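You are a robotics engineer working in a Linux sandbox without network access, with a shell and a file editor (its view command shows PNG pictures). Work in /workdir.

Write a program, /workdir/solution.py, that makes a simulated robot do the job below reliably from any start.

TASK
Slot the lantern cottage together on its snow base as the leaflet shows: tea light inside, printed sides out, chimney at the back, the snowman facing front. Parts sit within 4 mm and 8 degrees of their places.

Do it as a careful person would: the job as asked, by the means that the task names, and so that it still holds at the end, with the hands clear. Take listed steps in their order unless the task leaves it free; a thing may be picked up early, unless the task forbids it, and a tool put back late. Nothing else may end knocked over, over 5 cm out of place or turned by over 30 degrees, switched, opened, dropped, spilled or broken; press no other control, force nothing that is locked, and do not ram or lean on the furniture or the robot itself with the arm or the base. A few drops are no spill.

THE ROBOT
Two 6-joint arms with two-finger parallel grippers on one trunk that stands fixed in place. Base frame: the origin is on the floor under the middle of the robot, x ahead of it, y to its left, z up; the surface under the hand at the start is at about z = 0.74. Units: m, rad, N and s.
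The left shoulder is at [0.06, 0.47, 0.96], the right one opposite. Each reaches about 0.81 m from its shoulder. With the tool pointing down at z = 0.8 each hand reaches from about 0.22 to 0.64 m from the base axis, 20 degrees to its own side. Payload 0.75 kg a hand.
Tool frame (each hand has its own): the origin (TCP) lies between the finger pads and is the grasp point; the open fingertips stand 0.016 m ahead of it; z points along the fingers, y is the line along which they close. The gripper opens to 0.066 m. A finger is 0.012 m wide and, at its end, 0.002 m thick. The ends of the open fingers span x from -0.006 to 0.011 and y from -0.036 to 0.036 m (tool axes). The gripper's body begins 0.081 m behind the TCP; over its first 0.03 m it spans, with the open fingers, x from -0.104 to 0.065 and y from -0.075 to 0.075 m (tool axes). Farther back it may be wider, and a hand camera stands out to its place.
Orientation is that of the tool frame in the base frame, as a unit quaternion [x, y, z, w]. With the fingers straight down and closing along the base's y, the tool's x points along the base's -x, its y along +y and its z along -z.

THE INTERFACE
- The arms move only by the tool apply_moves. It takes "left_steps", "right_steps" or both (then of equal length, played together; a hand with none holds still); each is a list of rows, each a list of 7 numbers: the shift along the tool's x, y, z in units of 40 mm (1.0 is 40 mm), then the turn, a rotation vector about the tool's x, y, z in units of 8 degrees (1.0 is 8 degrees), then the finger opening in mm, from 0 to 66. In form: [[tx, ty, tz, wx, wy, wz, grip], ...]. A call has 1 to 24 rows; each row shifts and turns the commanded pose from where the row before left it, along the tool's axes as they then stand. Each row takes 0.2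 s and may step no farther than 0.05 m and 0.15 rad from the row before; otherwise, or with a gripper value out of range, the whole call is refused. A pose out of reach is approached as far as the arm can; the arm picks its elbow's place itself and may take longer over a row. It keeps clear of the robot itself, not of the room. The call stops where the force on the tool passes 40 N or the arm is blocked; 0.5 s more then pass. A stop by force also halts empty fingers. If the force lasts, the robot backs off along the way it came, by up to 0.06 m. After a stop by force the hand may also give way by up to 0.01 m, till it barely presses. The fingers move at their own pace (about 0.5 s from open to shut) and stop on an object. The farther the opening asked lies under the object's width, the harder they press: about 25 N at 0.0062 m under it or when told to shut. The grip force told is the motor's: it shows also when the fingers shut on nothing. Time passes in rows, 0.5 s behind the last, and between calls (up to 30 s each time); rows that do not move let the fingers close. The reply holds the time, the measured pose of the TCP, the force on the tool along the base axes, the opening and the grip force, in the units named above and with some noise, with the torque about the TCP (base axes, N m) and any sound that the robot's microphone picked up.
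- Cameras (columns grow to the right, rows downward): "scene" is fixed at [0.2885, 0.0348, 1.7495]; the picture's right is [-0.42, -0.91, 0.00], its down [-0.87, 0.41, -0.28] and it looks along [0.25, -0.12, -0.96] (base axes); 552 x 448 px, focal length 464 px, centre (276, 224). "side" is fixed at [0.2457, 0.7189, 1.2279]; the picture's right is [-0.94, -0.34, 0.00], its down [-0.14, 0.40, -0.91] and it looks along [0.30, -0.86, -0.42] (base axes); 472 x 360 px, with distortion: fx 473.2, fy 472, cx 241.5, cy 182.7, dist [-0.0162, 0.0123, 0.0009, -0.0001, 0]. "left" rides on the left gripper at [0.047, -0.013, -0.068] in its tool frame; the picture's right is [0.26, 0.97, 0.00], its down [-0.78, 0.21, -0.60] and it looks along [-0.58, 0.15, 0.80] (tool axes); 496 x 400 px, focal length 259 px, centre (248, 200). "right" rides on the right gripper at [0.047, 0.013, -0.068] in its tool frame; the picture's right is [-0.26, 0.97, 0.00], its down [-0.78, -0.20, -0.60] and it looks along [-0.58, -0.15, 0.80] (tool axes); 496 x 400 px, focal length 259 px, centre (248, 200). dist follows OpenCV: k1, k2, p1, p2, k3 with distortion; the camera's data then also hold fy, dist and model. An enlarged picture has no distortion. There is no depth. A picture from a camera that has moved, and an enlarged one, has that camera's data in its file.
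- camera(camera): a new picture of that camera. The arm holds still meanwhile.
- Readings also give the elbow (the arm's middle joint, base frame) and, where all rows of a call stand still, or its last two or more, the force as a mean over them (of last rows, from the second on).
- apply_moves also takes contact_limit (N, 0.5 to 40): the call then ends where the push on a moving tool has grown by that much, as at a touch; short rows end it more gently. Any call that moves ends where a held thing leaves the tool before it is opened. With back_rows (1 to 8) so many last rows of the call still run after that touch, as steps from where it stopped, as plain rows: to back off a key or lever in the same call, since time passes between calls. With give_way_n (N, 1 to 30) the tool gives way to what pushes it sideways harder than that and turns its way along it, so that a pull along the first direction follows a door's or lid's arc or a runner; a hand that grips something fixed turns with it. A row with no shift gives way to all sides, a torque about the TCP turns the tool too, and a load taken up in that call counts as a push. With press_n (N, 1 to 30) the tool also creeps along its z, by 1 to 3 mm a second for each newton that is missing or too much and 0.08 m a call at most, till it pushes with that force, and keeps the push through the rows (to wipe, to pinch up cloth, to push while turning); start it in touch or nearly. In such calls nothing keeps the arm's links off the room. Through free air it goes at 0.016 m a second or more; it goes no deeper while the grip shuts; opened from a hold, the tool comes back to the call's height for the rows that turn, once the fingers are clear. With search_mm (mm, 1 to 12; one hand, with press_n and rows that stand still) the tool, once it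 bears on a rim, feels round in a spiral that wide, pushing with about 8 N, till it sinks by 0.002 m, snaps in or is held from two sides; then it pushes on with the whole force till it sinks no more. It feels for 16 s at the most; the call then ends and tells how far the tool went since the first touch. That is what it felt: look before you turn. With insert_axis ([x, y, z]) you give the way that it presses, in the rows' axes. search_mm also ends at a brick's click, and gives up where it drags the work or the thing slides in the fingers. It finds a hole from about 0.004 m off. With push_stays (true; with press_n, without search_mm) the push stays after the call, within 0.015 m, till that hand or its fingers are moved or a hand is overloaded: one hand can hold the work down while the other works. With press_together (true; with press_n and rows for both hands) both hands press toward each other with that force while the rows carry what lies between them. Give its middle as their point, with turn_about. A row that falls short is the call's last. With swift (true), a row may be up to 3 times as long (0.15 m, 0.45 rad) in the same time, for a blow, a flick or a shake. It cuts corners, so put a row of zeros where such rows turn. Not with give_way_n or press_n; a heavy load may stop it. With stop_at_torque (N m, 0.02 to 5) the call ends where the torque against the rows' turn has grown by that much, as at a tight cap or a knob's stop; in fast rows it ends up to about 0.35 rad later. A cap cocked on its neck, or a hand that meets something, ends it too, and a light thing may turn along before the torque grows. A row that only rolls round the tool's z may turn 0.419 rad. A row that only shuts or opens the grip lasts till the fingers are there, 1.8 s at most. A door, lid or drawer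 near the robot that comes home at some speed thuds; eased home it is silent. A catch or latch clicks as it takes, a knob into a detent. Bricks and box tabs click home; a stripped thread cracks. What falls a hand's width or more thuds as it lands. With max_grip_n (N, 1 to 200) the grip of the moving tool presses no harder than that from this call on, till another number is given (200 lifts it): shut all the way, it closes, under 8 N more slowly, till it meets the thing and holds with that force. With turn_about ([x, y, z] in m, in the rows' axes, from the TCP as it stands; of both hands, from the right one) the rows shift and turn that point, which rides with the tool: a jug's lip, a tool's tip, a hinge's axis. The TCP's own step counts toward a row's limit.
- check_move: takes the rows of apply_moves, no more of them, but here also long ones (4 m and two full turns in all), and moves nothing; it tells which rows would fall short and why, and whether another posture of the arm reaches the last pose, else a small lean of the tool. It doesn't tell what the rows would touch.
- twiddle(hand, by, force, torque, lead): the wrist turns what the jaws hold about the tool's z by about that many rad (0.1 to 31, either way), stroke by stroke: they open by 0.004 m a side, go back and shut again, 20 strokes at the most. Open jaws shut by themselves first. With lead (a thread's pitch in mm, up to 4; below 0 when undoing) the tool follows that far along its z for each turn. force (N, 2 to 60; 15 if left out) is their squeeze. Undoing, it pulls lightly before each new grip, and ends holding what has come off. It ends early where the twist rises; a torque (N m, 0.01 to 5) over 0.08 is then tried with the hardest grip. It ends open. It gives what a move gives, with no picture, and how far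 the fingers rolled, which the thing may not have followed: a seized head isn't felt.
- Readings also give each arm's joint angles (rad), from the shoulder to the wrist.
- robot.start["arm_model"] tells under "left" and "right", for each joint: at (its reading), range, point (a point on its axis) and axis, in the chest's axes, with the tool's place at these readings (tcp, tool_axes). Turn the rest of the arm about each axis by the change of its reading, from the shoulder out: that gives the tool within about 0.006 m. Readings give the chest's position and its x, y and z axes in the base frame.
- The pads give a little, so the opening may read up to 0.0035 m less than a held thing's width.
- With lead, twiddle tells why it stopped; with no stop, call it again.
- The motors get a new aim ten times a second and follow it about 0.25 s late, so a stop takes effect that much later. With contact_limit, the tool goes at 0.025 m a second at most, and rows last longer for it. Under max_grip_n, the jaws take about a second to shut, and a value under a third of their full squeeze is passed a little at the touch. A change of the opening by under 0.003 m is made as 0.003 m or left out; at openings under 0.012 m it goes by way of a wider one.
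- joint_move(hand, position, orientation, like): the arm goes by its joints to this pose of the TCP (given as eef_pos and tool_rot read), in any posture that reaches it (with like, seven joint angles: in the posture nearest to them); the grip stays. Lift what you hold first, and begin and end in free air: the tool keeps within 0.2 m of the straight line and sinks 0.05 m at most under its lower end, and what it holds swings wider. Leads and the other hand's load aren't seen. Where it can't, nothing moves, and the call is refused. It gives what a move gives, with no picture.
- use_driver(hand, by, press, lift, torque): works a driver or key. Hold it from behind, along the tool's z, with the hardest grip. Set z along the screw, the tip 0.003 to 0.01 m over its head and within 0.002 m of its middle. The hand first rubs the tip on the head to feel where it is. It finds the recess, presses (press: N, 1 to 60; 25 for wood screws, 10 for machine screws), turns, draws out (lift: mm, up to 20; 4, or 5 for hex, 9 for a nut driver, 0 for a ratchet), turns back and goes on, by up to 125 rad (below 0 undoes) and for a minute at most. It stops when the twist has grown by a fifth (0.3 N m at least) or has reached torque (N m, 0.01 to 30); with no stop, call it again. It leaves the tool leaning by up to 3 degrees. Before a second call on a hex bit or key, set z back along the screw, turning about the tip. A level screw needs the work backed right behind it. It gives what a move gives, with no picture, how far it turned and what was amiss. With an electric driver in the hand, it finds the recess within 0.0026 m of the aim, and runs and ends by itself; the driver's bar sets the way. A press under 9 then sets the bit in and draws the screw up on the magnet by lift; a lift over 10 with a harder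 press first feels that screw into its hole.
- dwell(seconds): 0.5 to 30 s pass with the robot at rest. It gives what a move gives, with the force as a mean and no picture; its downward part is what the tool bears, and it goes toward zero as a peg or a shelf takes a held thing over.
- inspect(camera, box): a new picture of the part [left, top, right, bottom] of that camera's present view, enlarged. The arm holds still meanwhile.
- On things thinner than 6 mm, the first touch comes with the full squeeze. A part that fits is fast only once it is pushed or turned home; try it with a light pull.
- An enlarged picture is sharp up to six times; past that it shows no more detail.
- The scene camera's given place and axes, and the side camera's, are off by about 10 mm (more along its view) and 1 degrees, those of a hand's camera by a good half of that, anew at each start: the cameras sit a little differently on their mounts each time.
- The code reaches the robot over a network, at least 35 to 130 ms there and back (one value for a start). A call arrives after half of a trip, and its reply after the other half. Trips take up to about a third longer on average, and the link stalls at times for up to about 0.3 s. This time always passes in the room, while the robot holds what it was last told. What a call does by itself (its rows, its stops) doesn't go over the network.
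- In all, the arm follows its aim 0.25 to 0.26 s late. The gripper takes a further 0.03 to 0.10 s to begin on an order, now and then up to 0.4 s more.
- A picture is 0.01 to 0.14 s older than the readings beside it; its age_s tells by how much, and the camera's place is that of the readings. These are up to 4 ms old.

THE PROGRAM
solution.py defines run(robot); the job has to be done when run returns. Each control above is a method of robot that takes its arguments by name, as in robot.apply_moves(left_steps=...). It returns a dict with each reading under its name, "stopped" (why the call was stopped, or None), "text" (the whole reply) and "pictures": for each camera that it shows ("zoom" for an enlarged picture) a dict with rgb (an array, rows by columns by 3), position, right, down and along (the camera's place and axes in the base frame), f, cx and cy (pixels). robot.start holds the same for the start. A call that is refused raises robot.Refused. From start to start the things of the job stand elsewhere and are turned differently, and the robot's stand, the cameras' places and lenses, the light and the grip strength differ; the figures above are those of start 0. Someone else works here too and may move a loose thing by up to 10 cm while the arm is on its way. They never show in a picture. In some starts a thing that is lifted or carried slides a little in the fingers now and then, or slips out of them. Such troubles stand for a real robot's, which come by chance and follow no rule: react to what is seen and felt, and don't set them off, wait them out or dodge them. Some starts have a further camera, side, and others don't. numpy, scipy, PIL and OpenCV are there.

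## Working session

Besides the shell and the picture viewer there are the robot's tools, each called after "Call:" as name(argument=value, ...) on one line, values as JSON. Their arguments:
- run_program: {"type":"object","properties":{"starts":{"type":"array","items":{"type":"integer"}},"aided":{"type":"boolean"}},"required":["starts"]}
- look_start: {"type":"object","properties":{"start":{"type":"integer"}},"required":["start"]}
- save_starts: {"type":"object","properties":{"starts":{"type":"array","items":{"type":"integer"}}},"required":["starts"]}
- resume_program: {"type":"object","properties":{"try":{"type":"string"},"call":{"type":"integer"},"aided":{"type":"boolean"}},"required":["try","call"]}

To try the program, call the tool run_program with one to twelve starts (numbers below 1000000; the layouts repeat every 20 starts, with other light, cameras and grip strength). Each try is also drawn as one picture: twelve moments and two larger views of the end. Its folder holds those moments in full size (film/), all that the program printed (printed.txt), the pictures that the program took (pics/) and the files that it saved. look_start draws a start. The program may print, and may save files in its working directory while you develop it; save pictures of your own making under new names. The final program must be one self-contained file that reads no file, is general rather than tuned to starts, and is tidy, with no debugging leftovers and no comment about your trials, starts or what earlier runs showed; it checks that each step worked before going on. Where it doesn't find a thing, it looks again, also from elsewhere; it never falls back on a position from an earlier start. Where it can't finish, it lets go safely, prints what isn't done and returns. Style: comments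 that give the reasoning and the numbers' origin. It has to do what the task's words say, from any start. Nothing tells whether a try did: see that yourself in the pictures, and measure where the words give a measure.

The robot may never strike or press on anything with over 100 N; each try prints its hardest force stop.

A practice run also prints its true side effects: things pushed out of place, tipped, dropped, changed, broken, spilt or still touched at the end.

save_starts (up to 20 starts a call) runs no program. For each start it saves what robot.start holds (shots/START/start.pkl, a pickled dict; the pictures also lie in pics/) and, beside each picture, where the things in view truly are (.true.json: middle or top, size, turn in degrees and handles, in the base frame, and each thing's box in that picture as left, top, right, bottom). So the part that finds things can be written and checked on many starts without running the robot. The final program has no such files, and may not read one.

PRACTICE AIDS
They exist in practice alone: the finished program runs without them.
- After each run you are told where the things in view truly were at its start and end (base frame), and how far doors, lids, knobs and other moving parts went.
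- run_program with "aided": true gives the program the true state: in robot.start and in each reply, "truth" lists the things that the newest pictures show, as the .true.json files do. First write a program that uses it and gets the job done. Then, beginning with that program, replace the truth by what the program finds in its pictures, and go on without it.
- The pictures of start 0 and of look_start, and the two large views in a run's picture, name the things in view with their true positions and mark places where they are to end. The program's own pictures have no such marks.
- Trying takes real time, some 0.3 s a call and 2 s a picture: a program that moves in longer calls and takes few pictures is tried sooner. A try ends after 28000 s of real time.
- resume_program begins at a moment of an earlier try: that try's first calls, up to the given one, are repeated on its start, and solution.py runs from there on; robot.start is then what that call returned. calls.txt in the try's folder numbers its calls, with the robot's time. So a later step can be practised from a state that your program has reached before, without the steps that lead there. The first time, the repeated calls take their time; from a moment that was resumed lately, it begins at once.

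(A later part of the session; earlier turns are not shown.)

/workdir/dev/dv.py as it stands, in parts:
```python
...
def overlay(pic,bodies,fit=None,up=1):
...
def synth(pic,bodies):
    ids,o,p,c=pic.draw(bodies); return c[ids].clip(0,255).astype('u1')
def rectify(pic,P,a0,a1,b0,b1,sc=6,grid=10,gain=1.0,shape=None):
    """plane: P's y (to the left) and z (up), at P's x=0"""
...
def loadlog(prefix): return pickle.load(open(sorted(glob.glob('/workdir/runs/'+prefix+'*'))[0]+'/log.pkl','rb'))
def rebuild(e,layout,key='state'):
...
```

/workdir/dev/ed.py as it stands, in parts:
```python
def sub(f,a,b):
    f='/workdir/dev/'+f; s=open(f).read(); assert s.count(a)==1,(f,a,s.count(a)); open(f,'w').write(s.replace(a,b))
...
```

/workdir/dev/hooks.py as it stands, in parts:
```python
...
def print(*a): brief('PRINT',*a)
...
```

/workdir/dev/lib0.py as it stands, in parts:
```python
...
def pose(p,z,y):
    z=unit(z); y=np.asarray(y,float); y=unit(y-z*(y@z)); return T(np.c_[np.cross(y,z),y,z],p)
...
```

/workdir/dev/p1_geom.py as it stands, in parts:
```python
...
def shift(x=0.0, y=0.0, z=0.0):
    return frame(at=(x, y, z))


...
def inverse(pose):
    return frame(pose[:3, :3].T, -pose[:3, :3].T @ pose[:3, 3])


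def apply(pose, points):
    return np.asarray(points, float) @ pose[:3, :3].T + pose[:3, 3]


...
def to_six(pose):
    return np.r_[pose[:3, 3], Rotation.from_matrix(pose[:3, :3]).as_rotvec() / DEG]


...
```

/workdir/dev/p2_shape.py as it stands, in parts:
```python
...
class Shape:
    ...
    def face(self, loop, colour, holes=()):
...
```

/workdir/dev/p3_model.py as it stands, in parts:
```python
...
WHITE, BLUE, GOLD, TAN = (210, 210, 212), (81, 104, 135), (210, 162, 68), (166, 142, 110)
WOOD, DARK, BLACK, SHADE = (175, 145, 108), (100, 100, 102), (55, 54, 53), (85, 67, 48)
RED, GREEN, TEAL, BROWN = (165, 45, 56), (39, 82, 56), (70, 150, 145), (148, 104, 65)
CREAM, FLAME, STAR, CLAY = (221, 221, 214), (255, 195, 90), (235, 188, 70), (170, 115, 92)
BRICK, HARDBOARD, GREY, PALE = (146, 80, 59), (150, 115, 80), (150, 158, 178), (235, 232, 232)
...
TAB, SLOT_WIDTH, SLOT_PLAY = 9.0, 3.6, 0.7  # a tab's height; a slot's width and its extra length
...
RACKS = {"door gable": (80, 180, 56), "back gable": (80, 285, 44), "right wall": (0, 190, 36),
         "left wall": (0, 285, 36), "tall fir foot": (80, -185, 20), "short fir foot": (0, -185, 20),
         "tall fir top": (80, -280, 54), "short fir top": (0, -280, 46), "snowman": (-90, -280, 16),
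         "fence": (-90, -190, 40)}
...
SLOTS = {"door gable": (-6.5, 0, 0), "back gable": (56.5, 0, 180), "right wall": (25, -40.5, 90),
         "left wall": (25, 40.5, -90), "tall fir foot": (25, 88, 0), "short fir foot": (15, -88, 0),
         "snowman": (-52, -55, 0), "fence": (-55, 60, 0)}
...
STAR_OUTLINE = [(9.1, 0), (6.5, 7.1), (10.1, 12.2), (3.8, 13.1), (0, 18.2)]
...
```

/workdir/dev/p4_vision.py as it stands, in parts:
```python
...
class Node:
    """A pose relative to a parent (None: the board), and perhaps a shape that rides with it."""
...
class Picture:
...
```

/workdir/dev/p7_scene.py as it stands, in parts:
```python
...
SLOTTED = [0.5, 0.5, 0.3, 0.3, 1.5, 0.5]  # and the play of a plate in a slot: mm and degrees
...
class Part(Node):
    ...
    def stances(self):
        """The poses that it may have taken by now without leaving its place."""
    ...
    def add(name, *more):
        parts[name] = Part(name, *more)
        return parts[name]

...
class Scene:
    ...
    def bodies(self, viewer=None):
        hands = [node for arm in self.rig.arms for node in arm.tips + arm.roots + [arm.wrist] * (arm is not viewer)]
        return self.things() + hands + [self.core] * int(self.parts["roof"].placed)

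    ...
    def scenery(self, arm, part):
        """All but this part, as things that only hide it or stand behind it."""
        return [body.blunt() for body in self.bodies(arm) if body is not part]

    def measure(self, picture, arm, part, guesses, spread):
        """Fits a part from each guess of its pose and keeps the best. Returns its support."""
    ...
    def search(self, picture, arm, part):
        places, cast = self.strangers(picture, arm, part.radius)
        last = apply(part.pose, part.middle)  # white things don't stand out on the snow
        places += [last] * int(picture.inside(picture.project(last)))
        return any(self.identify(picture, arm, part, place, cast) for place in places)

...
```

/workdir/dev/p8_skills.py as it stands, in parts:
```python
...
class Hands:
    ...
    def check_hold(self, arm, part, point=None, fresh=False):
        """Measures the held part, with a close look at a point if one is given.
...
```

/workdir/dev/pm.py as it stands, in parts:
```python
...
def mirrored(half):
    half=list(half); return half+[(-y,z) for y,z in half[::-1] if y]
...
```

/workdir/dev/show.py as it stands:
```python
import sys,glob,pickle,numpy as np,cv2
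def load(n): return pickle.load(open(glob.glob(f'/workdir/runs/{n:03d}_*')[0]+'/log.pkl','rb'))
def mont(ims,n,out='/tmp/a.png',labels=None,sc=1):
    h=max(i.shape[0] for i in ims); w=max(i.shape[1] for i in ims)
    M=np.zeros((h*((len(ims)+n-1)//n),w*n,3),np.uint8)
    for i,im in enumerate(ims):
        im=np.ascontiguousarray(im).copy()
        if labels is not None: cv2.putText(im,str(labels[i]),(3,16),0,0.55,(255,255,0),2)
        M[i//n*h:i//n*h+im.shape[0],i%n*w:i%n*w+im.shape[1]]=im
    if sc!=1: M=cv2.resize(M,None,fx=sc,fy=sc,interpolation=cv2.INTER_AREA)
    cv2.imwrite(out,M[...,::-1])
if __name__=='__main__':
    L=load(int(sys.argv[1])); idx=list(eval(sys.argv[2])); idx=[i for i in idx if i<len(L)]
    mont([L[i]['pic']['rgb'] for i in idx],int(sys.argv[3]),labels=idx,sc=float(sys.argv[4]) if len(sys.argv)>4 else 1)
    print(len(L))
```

```bash
cd /workdir; cat > /tmp/prints2.py <<'E'
exec(open('/workdir/dev/dv.py').read())
ims=[];lab=[]
for run in ('033_start1','033_start19'):
    L=loadlog(run)
    for i,e in enumerate(L):
        if 'measure' in e and e['pic']['f']>300:
            n=e['measure']['part']; st=e['after']; a=st['arms'][e['side']]; pic=Picture(e['pic'],Node(a['hand']@a['mount'])); pose=st['parts'][n][0]
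            rack=shift(*RACKS[n][:2],13)
            ims.append(rectify(pic,rack@shift(-1.5),-45,45,-5,100,5,10,1.3)); lab.append(f'{n} {to_six(inverse(rack)@pose).round(1)}')
print(lab)
mont([ims[i] for i in (0,1,2,3,6,7,8,9)],4,labels=[lab[i][:10] for i in (0,1,2,3,6,7,8,9)],sc=1)
mont([ims[i][200:] for i in (4,5,10,11)],4,out='/tmp/b.png',sc=1)
E
python3 /tmp/prints2.py
```

```text
['door gable [ 0.4 -0.   0.3 -0.   0.2  0.1]', 'back gable [ 0.7  0.   0.3  0.  -1.5  0.2]', 'right wall [ 0.   0.  -0.   0.   0.1 -0. ]', 'left wall [-0.3  0.  -0.2  0.   1.7  0. ]', 'snowman [ 0.1  0.1  0.  -0.   0.6  0. ]', 'fence [-0.1  0.1 -0.1 -0.   0.1  0. ]', 'door gable [ 0.1 -0.   0.   0.   1.   0. ]', 'back gable [ 0.8  0.   0.3  0.  -1.2  0.2]', 'right wall [ 0.1  0.1  0.  -0.   0.4  0. ]', 'left wall [ 0.1 -0.1  0.1  0.   0.7  0. ]', 'snowman [ 0.   0.1  0.  -0.   0.4  0. ]', 'fence [-0.1  0.  -0.1 -0.   0.1  0. ]']
```

View /tmp/a.png

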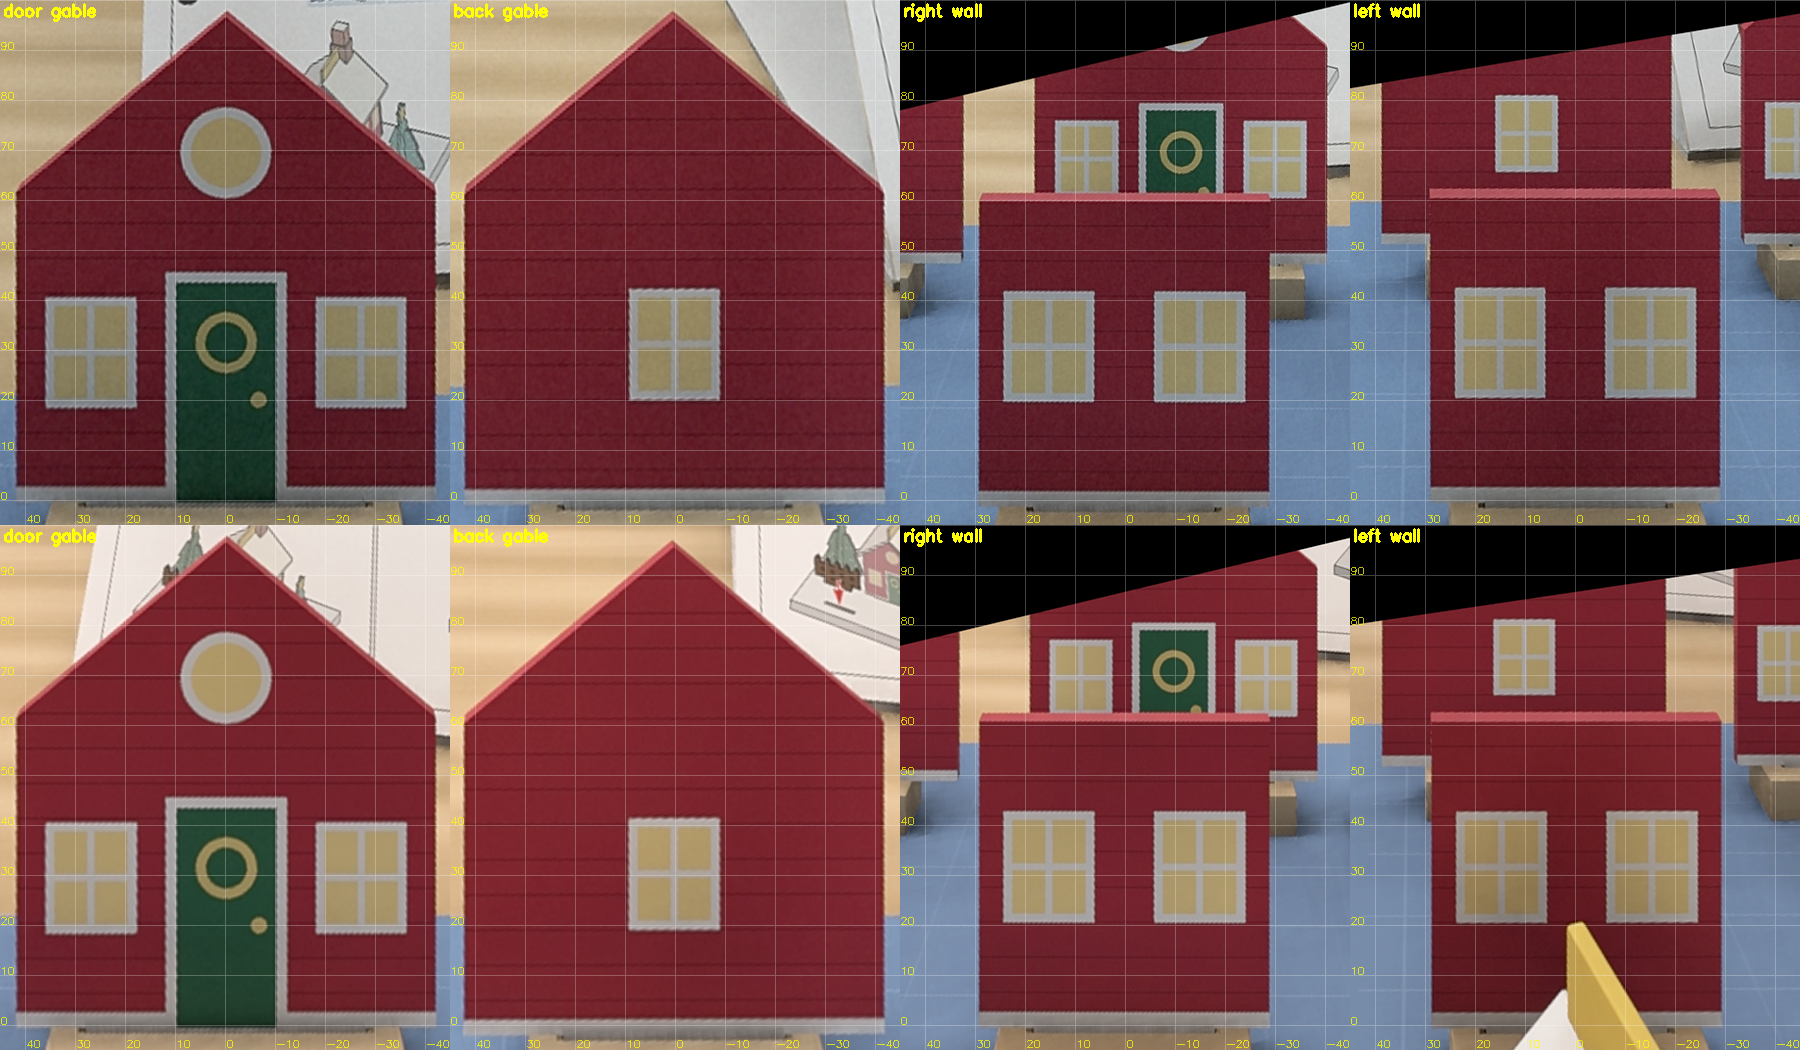

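View /tmp/b.png

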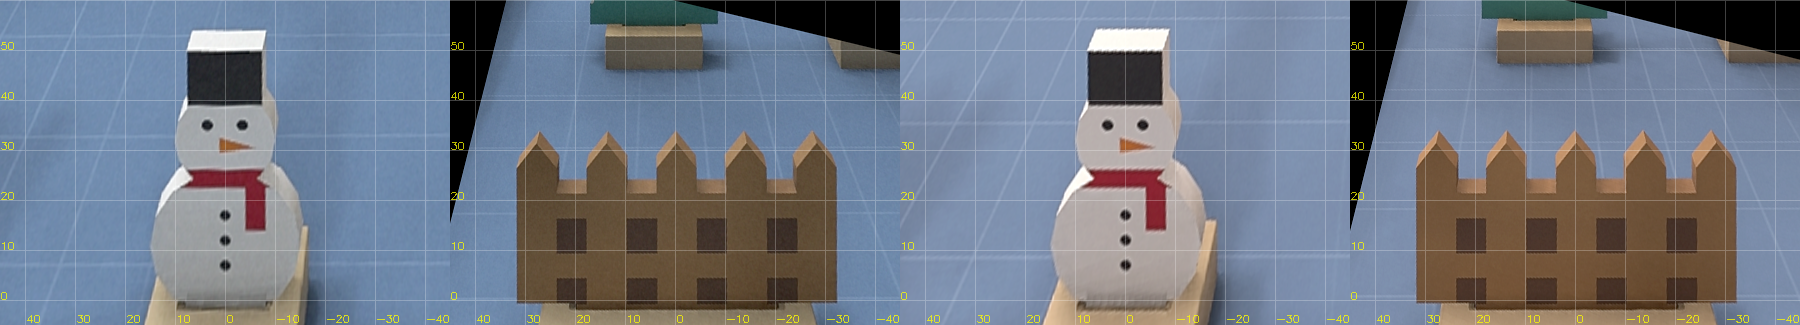

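```bash
cd /workdir; mkdir -p bak/d; cp dev/p[1-9]_*.py dev/hooks.py bak/d/; cat dev/ed.py; python3 - <<'E'
import sys; sys.path.insert(0,'/workdir/dev')
from ed import sub
sub('p3_model','''STAR_OUTLINE = [(9.1, 0), (6.5, 7.1), (10.1, 12.2), (3.8, 13.1), (0, 18.2)]
''','''STAR_OUTLINE = [(9.1, 0), (6.5, 7.1), (10.1, 12.2), (3.8, 13.1), (0, 18.2)]

# The patches of the prints that stand out: the range of y, the range of z and the colour.
SNOW_STRIP = 2.8  # along the foot of the house
PRINTS = {
    "door gable": [(-36, -18, 18.5, 40.5, WINDOW), (18, 36, 18.5, 40.5, WINDOW), (-12, 12, 0, 45.5, SNOW),
                   (-10, 10, -TAB, 43.5, GREEN)],
    "back gable": [(-9, 9, 20.5, 42.5, WINDOW)],
    "right wall": [(-24, -6, 20.5, 42.5, WINDOW), (6, 24, 20.5, 42.5, WINDOW)],
    "left wall": [(-24, -6, 20.5, 42.5, WINDOW), (6, 24, 20.5, 42.5, WINDOW)],
    "snowman": [(-7.6, 7.6, 39, 49.5, BLACK), (-7.8, 7.8, 22.5, 26, RED), (-8, -4, 14, 22.5, RED)]}
''')
sub('p3_model','''BRICK, HARDBOARD, GREY, PALE = (146, 80, 59), (150, 115, 80), (150, 158, 178), (235, 232, 232)
''','''BRICK, HARDBOARD, GREY, PALE = (146, 80, 59), (150, 115, 80), (150, 158, 178), (235, 232, 232)
SNOW, WINDOW = (255, 255, 255), (265, 245, 200)
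''')
sub('p3_model','''    if name in SLOTS:
        return slab([(tab, -TAB), (tab, 0)] + outline, -1.5, 1.5, colour, back=colour if "fir" in name else TAN)
    star = slab(STAR_OUTLINE, -1.5, 1.5, colour, STAR, STAR)
    return slab(outline, -1.5, 1.5, colour).add(star, shift(z=outline[-1][1]))
''','''    if name not in SLOTS:
        star = slab(STAR_OUTLINE, -1.5, 1.5, colour, STAR, STAR)
        return slab(outline, -1.5, 1.5, colour).add(star, shift(z=outline[-1][1]))
    foot = [(tab, -TAB), (tab, 0), outline[0]]
    shape = slab(foot + outline[1:], -1.5, 1.5, colour, back=colour if "fir" in name else TAN)
    patches = [(mirrored(foot + [(outline[0][0], SNOW_STRIP)]), SNOW)] * (colour == RED)
    patches += [([(y0, z0), (y1, z0), (y1, z1), (y0, z1)], paint) for y0, y1, z0, z1, paint in PRINTS.get(name, ())]
    for layer, (patch, paint) in enumerate(patches):  # each lies a hair's breadth over the last
        shape.face([(-1.505 - 0.005 * layer, y, z) for y, z in patch[::-1]], paint)
    return shape
''')
sub('p3_model','''def slab(half, x0, x1, rim, front=None, back=None):
    """A mirrored outline (y, z), drawn out along x."""
    outline = np.array(list(half) + [(-y, z) for y, z in half[::-1] if y], float)
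''','''def mirrored(half):
    return list(half) + [(-y, z) for y, z in half[::-1] if y]


def slab(half, x0, x1, rim, front=None, back=None):
    """A mirrored outline (y, z), drawn out along x."""
    outline = np.array(mirrored(half), float)
''')
sub('p3_model','[(29, 0), (29, 60)]','[(29, 0), (29, 60.5)]')
sub('p3_model','(7.6, 37.5), (7.6, 49)]','(7.6, 37.5), (7.6, 49.5)]')
E
cat > /tmp/chk.py <<'E'
exec(open('/workdir/dev/dv.py').read())
L=loadlog('033_start1'); ims=[]
for i,e in enumerate(L):
    if 'measure' in e and e['pic']['f']>300 and e['measure']['part'] in ('door gable','left wall','snowman'):
        sc,arm,pic=rebuild(e,1,'after'); p=sc.parts[e['measure']['part']]
        print(p.name,sc.measure(pic,arm,p,p.stances(),SLOTTED),to_six(inverse(p.rack)@p.pose))
        ims+=[overlay(pic,sc.scenery(arm,p)+[p]),synth(pic,sc.bodies(arm))]
mont(ims[::2]+ims[1::2],3)
E
python3 /tmp/chk.py
```

```text
def sub(f,a,b):
    f='/workdir/dev/'+f; s=open(f).read(); assert s.count(a)==1,(f,a,s.count(a)); open(f,'w').write(s.replace(a,b))
def cut(f,a,b,new):
    """replace from a up to (not including) b; b None: to the end"""
    f='/workdir/dev/'+f; s=open(f).read(); assert s.count(a)==1,(f,a,s.count(a)); i=s.index(a); j=len(s) if b is None else s.index(b,i+1); open(f,'w').write(s[:i]+new+s[j:])
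door gable (0.9518072289156626, 79) [ 1.52 -0.02  0.89  0.09 -1.63  0.3 ]
left wall (0.9612403100775194, 124) [ 1.64 -0.09  0.8  -0.19 -1.92 -0.36]
snowman (0.9038461538461539, 47) [ 0.14  0.17  0.07 -0.19  0.73  0.03]Traceback (most recent call last):
  File "<stdin>", line 3, in <module>
  File "/workdir/dev/ed.py", line 2, in sub
    f='/workdir/dev/'+f; s=open(f).read(); assert s.count(a)==1,(f,a,s.count(a)); open(f,'w').write(s.replace(a,b))
                           ~~~~^^^
FileNotFoundError: [Errno 2] No such file or directory: '/workdir/dev/p3_model'
```

View /tmp/a.png

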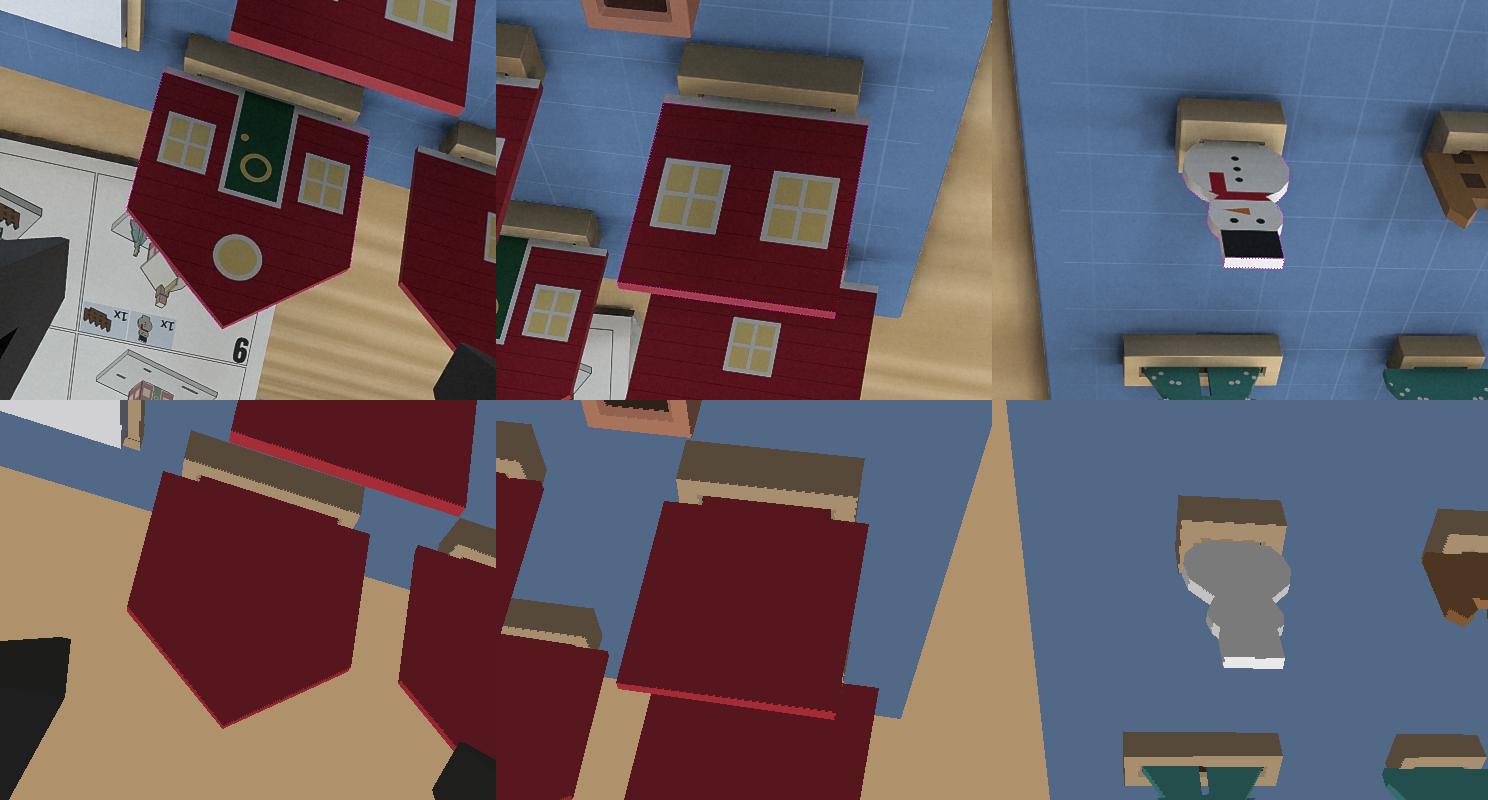

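```bash
cd /workdir; cat > dev/ed.py <<'E'
import glob
def _f(f): return glob.glob('/workdir/dev/'+f+'*')[0] if not f.endswith('.py') else '/workdir/dev/'+f
def sub(f,a,b):
    f=_f(f); s=open(f).read(); assert s.count(a)==1,(f,a,s.count(a)); open(f,'w').write(s.replace(a,b))
def cut(f,a,b,new):
    """replace from a up to (not including) b; b None: to the end"""
    f=_f(f); s=open(f).read(); assert s.count(a)==1,(f,a,s.count(a)); i=s.index(a); j=len(s) if b is None else s.index(b,i+1); open(f,'w').write(s[:i]+new+s[j:])
E
python3 - <<'E'
import sys; sys.path.insert(0,'/workdir/dev')
from ed import sub
sub('p3_model','''STAR_OUTLINE = [(9.1, 0), (6.5, 7.1), (10.1, 12.2), (3.8, 13.1), (0, 18.2)]
''','''STAR_OUTLINE = [(9.1, 0), (6.5, 7.1), (10.1, 12.2), (3.8, 13.1), (0, 18.2)]

# The patches of the prints that stand out: the range of y, the range of z and the colour.
SNOW_STRIP = 2.8  # along the foot of the house
PRINTS = {
    "door gable": [(-36, -18, 18.5, 40.5, WINDOW), (18, 36, 18.5, 40.5, WINDOW), (-12, 12, 0, 45.5, SNOW),
                   (-10, 10, 0, 43.5, GREEN)],
    "back gable": [(-9, 9, 20.5, 42.5, WINDOW)],
    "right wall": [(-24, -6, 20.5, 42.5, WINDOW), (6, 24, 20.5, 42.5, WINDOW)],
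    "left wall": [(-24, -6, 20.5, 42.5, WINDOW), (6, 24, 20.5, 42.5, WINDOW)],
    "snowman": [(-7.6, 7.6, 39, 49.5, BLACK), (-7.8, 7.8, 22.5, 26, RED), (-8, -4, 14, 22.5, RED)]}
''')
sub('p3_model','''BRICK, HARDBOARD, GREY, PALE = (146, 80, 59), (150, 115, 80), (150, 158, 178), (235, 232, 232)
''','''BRICK, HARDBOARD, GREY, PALE = (146, 80, 59), (150, 115, 80), (150, 158, 178), (235, 232, 232)
SNOW, WINDOW = (255, 255, 255), (255, 240, 195)
''')
sub('p3_model','''    if name in SLOTS:
        return slab([(tab, -TAB), (tab, 0)] + outline, -1.5, 1.5, colour, back=colour if "fir" in name else TAN)
    star = slab(STAR_OUTLINE, -1.5, 1.5, colour, STAR, STAR)
    return slab(outline, -1.5, 1.5, colour).add(star, shift(z=outline[-1][1]))
''','''    if name not in SLOTS:
        star = slab(STAR_OUTLINE, -1.5, 1.5, colour, STAR, STAR)
        return slab(outline, -1.5, 1.5, colour).add(star, shift(z=outline[-1][1]))
    foot = [(tab, -TAB), (tab, 0), outline[0]]
    shape = slab(foot + outline[1:], -1.5, 1.5, colour, back=colour if "fir" in name else TAN)
    patches = [(mirrored(foot + [(outline[0][0], SNOW_STRIP)]), SNOW)] * (colour == RED)
    patches += [([(y0, z0), (y1, z0), (y1, z1), (y0, z1)], paint) for y0, y1, z0, z1, paint in PRINTS.get(name, ())]
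    for layer, (patch, paint) in enumerate(patches):  # each lies a hair's breadth over the last
        shape.face([(-1.505 - 0.005 * layer, y, z) for y, z in patch[::-1]], paint)
    return shape
''')
sub('p3_model','''def slab(half, x0, x1, rim, front=None, back=None):
    """A mirrored outline (y, z), drawn out along x."""
    outline = np.array(list(half) + [(-y, z) for y, z in half[::-1] if y], float)
''','''def mirrored(half):
    return list(half) + [(-y, z) for y, z in half[::-1] if y]


def slab(half, x0, x1, rim, front=None, back=None):
    """A mirrored outline (y, z), drawn out along x."""
    outline = np.array(mirrored(half), float)
''')
sub('p3_model','[(29, 0), (29, 60)]','[(29, 0), (29, 60.5)]')
sub('p3_model','(7.6, 37.5), (7.6, 49)]','(7.6, 37.5), (7.6, 49.5)]')
E
python3 /tmp/chk.py; cat > /tmp/chk2.py <<'E'
exec(open('/workdir/dev/dv.py').read())
ims=[]
for run,i,lay,box in (('032_start8',27,8,(200,120,350,400)),('032_start8',38,8,(180,120,330,400)),('032_start53',27,13,(180,120,330,400)),('032_start42',26,2,(190,60,340,340)),('032_start8',17,8,(180,40,330,320)),('032_start8',22,8,(180,40,330,320))):
    e=loadlog(run)[i]; x0,y0,x1,y1=box; im=e['pic']['rgb'][y0:y1,x0:x1]; ims.append(cv2.resize((255*(im/255.)**.8).astype('u1'),None,fx=2,fy=2,interpolation=cv2.INTER_CUBIC))
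mont(ims,6,out='/tmp/b.png')
E
python3 /tmp/chk2.py
```

```text
door gable (0.9921259842519685, 252) [-0.35 -0.1   0.11  0.04  0.7   0.14]
left wall (1.0, 235) [-0.12  0.06  0.   -0.01  0.22 -0.03]
snowman (0.95, 95) [-0.06  0.04  0.01 -0.25  0.47 -0.  ]
```

View /tmp/b.png

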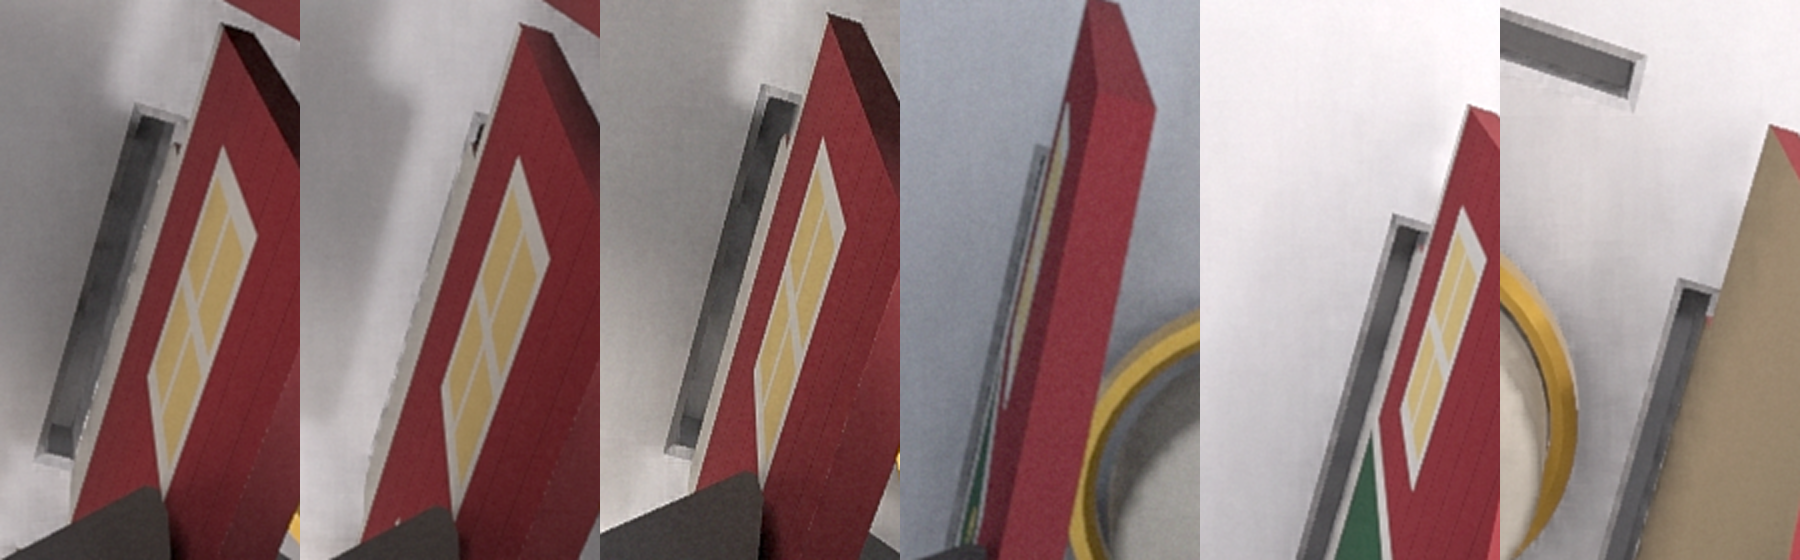

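```bash
cd /workdir; cat > dev/held.py <<'E'
exec(open('/workdir/dev/dv.py').read())
import re
np.set_printoptions(precision=1,suppress=True,linewidth=220)
run=sys.argv[1]; pat=sys.argv[2]; lay=int(run.split('start')[1]); L=loadlog(run+'/../'+run if 0 else run) if 0 else pickle.load(open(f'/workdir/runs/{run}/log.pkl','rb'))
cur={}; out={}
for i,e in enumerate(L):
    m=e.get('measure')
    if not m or not re.search(pat,m['part']): continue
    n=m['part']
    if not e['state']['parts'][n][1]: cur.pop(n,None); continue
    sc,arm,pic=rebuild(e,lay,'after'); p=sc.parts[n]; old=p.pose.copy(); fresh=n not in cur
    if fresh: cur[n]=e['state']['parts'][n][0].copy(); out.setdefault(n,[]).append('\n   '); first=cur[n].copy()
    p.pose=cur[n]; H=Hands(sc); p.knocked=len(m['guesses'])>2
    sc.examine=lambda arm,part,guesses,spread,point=None,zoom=1: R.append(sc.measure(pic,arm,part,guesses,spread)) or R[-1]
    R=[]; arm.opening=2
    try: H.check_hold(arm,p,None,fresh)
    except Lost: pass
    cur[n]=p.pose.copy(); f=lambda P:apply(P,p.lead)-apply(first,p.lead)
    out[n].append(f"#{i}{'z' if pic.f>300 else ''} {R[0][0]:.2f} {f(p.pose)}" + (f" old{f(old)}" if len(sys.argv)>3 else ''))
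print(run)
for n,v in out.items(): print('  ',n[:10],' '.join(v).replace('\n    ','',1).replace('[ ','[').replace('  ',' '))
E
export OMP_NUM_THREADS=1; nproc; ls runs | grep "^032" | grep -v 58 | xargs -P2 -I{} python3 dev/held.py {} "gable|wall"
```

```text
1
032_start14
   door gable #20 0.74 [0. 0.6 0.2] #21 0.82 [-0.  0.5 0.3] #22z 0.96 [0.2 0.2 -0.5]
   back gable #25 0.86 [-0.5 -0. -0.1] #26 0.96 [-0.5 0.2 -0.1] #27z 0.97 [-0.3 0.2 -0.3]
   right wall #30 0.99 [-0.6 0.1 0.4] #31 0.84 [-0.6 0.1 0.6] #32z 0.80 [-0.4 0.1 0.2] #33z 0.78 [-0.4 0.1 -0. ]
   left wall #36 0.61 [-0.3 0. -1. ] #37 0.84 [-0.5 0.2 -1. ] #38z 0.84 [-0.1 -0.4 -1.8]
032_start15
   door gable #20 0.70 [-0.6 0.3 0.2] #21 0.74 [-0.6 0.3 0.2] #22z 0.89 [-0.5 0.1 -0.5]
   back gable #25 0.95 [-0.3 0.1 -0. ] #26 0.98 [-0.3 0.1 -0.3] #27z 0.96 [-0.2 0.1 -0.8]
   right wall #30 0.97 [0.2 0.2 0.4] #31 0.76 [0.2 0.1 0. ] #32z 0.80 [0.2 0. -0.1] #36 0.76 [0.2 0.1 -0. ] #37 0.76 [0.2 0.1 0. ] #38 0.79 [0.2 0.1 -0.1] #39z 0.81 [0.2 0. -0.1]
   left wall #42 0.87 [0.2 -0.3 0.1] #43 0.93 [0.1 -0.  0.2] #44z 0.88 [0.3 -0.4 -0.6]
032_start19
   door gable #15 0.77 [0.1 0.4 0.1] #16 0.84 [0.  0.3 -0.1] #17z 0.95 [0.2 0. -0.5]
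   back gable #20 0.93 [-0.1 0.1 0.1] #21 0.96 [-0.3 0.1 -0.2] #22z 0.97 [-0. -0.4 -0.5] #23z 0.97 [-0.1 -0.4 -1. ] #24z 0.98 [-0.1 -0.3 -1.2] #25z 0.96 [-0.1 -0.3 -1.3]
   right wall #28 0.95 [0.  0.2 -0.1] #29 0.86 [0.1 0.1 -0.3] #30z 0.78 [0.1 -0. -0.4]
   left wall #33 0.62 [-0.4 -0. -1. ] #34 0.88 [-0.5 0.1 -0.7] #35z 0.84 [-0.2 -0.3 -1.5]
032_start42
   door gable #24 0.66 [-0.1 0.5 0.1] #25 0.58 [-0.3 0.5 0.2] #26z 0.68 [0.  0.2 -0.6]
032_start5
   door gable #15 0.84 [-0.1 0.4 -0. ] #16 0.70 [-0.2 0.3 0. ] #17z 0.87 [0.1 -0. -0.8]
   back gable #20 0.97 [-0.4 -0.1 -0.2] #21 0.96 [-0.3 -0.1 -0.5] #22z 0.77 [0. -0.4 -0.3]
   right wall #25 0.88 [0.1 0.3 0. ] #26 0.83 [0.2 0.3 -0. ] #27z 0.83 [0.5 -0. -0.6]
   left wall #30 0.71 [-0.9 0.1 -1.2] #31 0.95 [-0.9 0.1 -1.5] #32z 0.83 [-0.7 0.1 -1.9]
032_start51
   door gable #15 0.68 [-0.  0.1 -0.2] #16 0.76 [-0.1 0.2 -0.2] #17z 0.86 [0.1 0. -1. ]
   back gable #20 0.93 [-0.1 -0.2 -0.1] #21 0.94 [-0.1 -0. -0.4] #22z 0.80 [0.1 -0. -0.3]
   right wall #25 0.90 [0.2 -0.  0. ] #26 0.79 [0.2 0. 0.1] #27z 0.84 [0.3 0. -0.1]
   left wall #30 0.74 [-0.4 0.1 -0.3] #31 0.94 [-0.5 0.1 -0.3] #32z 0.93 [-0.2 -0.2 -0.7]
032_start56
   door gable #15 0.83 [0.2 0.4 0.2] #16 0.82 [-0.  0.3 0.3] #17z 0.90 [0.3 0. -0.5]
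   back gable #20 0.93 [0.1 0.2 0.3] #21 0.98 [-0.2 0.2 0. ] #22z 0.82 [0.1 0.1 -0.1]
   right wall #25 0.93 [-0.3 0.3 0.5] #26 0.80 [-0.3 0.2 0.5] #27z 0.84 [-0.1 0. -0. ] #28z 0.75 [-0.1 0.2 0.2] #30 0.74 [-0.3 0.2 0.1] #31z 0.72 [-0.1 0.2 0.1] #32z 0.74 [-0.  0.2 0.1]
   left wall #35 0.73 [-0. -0.  2.4] #36 0.87 [-0.2 0.1 2.7] #38 0.65 [-0.4 0.2 3. ]
032_start53
   door gable #15 0.88 [0.2 0.3 -0.1] #16 0.90 [0.2 0.1 -0.1] #17z 0.96 [0.4 -0.1 -0.5]
   back gable #20 0.94 [-0.9 -0.2 -0.5] #21 0.85 [-0.8 -0.2 -0.6] #22z 0.98 [-0.7 -0.2 -0.6]
   right wall #25 0.97 [1. 0.1 0.1] #26 0.83 [1.1 0. 0.1] #27z 0.82 [1.2 -0. -0.2] #29 0.78 [1. -0. -0.2] #31 0.88 [1.1 0. -0. ] #33 0.86 [1. -0.1 -0.2] #34z 0.81 [1.2 0. -0.1]
   left wall #37 0.91 [0.7 0. -1.4] #38 0.80 [0.6 -0.  2.7] #39z 0.79 [0.8 -0.1 3.1] #41 0.78 [0.1 -0.1 2.9] #42z 0.78 [-0.2 -0.2 2.8] #43z 0.75 [-0.5 0.1 3. ] #44z 0.81 [-0.5 -0.  2.9]
032_start6
   door gable #15 0.72 [0.2 0.1 -0.1] #16 0.74 [0.2 0.2 0.2] #17z 0.80 [0.4 0.3 -0.5]
   back gable #20 0.82 [2.9 0. 2. ] #21 0.89 [3.9 0.1 3. ] #22z 0.80 [7.2 0.1 4.7] #23z 0.87 [7.3 0. 5.6]
   right wall #26 0.74 [0.4 0.3 0.3] #27 0.64 [0.2 0.4 0.4] #28z 0.80 [0.5 0.2 -0.2]
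   left wall #31 0.56 [-0.4 0.1 -0.8] #32 0.91 [-0.5 0.2 0.1] #34 0.62 [-1.  0.2 0.1]
032_start57
   door gable #20 0.82 [-0.2 0.7 -0.3] #21 0.90 [-0.4 0.3 -0.4] #22z 0.97 [-0.  0.1 -0.7]
   back gable #25 0.94 [0.1 0.1 -0.4] #26 0.97 [-0.1 0.2 -0.5] #27z 0.80 [0.2 0.1 -1.1]
   right wall #30 0.98 [0.1 0.3 0.2] #31 0.86 [0.2 0.2 0.2] #32z 0.85 [0.3 0.1 -0. ] #34 0.80 [0.3 0.2 0.1]
   left wall #37 0.64 [-0.  0.3 -0.1] #38 0.88 [-0.2 0.3 -0.2] #39z 0.95 [-0.  0.2 -0.7]
032_start8
   door gable #15 0.84 [0.4 0.5 -0.3] #16 0.84 [0.3 0.5 -0.2] #17z 0.93 [0.5 0.5 -0.4]
   back gable #20 0.88 [-0.4 -1. -0.6] #21 0.67 [-0.1 -0.9 -0.6] #22z 0.93 [-0.6 0.1 -0.2]
   right wall #25 0.95 [0.2 0.3 0.1] #26 0.84 [0.1 0.4 0.1] #27z 0.80 [0.3 0.4 -0.3] #28z 0.79 [0.4 0.5 -0.3] #29z 0.78 [0.8 0.5 -0.5] #30z 0.70 [0.9 0.5 -0.5] #31z 0.72 [1.1 0.5 -0.6] #32z 0.75 [1.9 0.5 -0.7] #33z 0.79 [2.  0.5 -0.7] #34z 0.83 [2.  0.5 -0.7] #35 0.76 [2.3 0.4 -0.8] #36 0.78 [2.3 0.4 -0.8] #37 0.79 [2.3 0.4 -0.8] #38z 0.85 [2.4 0.3 -0.9]
   left wall #41 0.65 [0.2 0.2 -1.5] #42 0.93 [-0.  0.5 -1.6] #43z 0.91 [0.2 0.4 -2.1]
```

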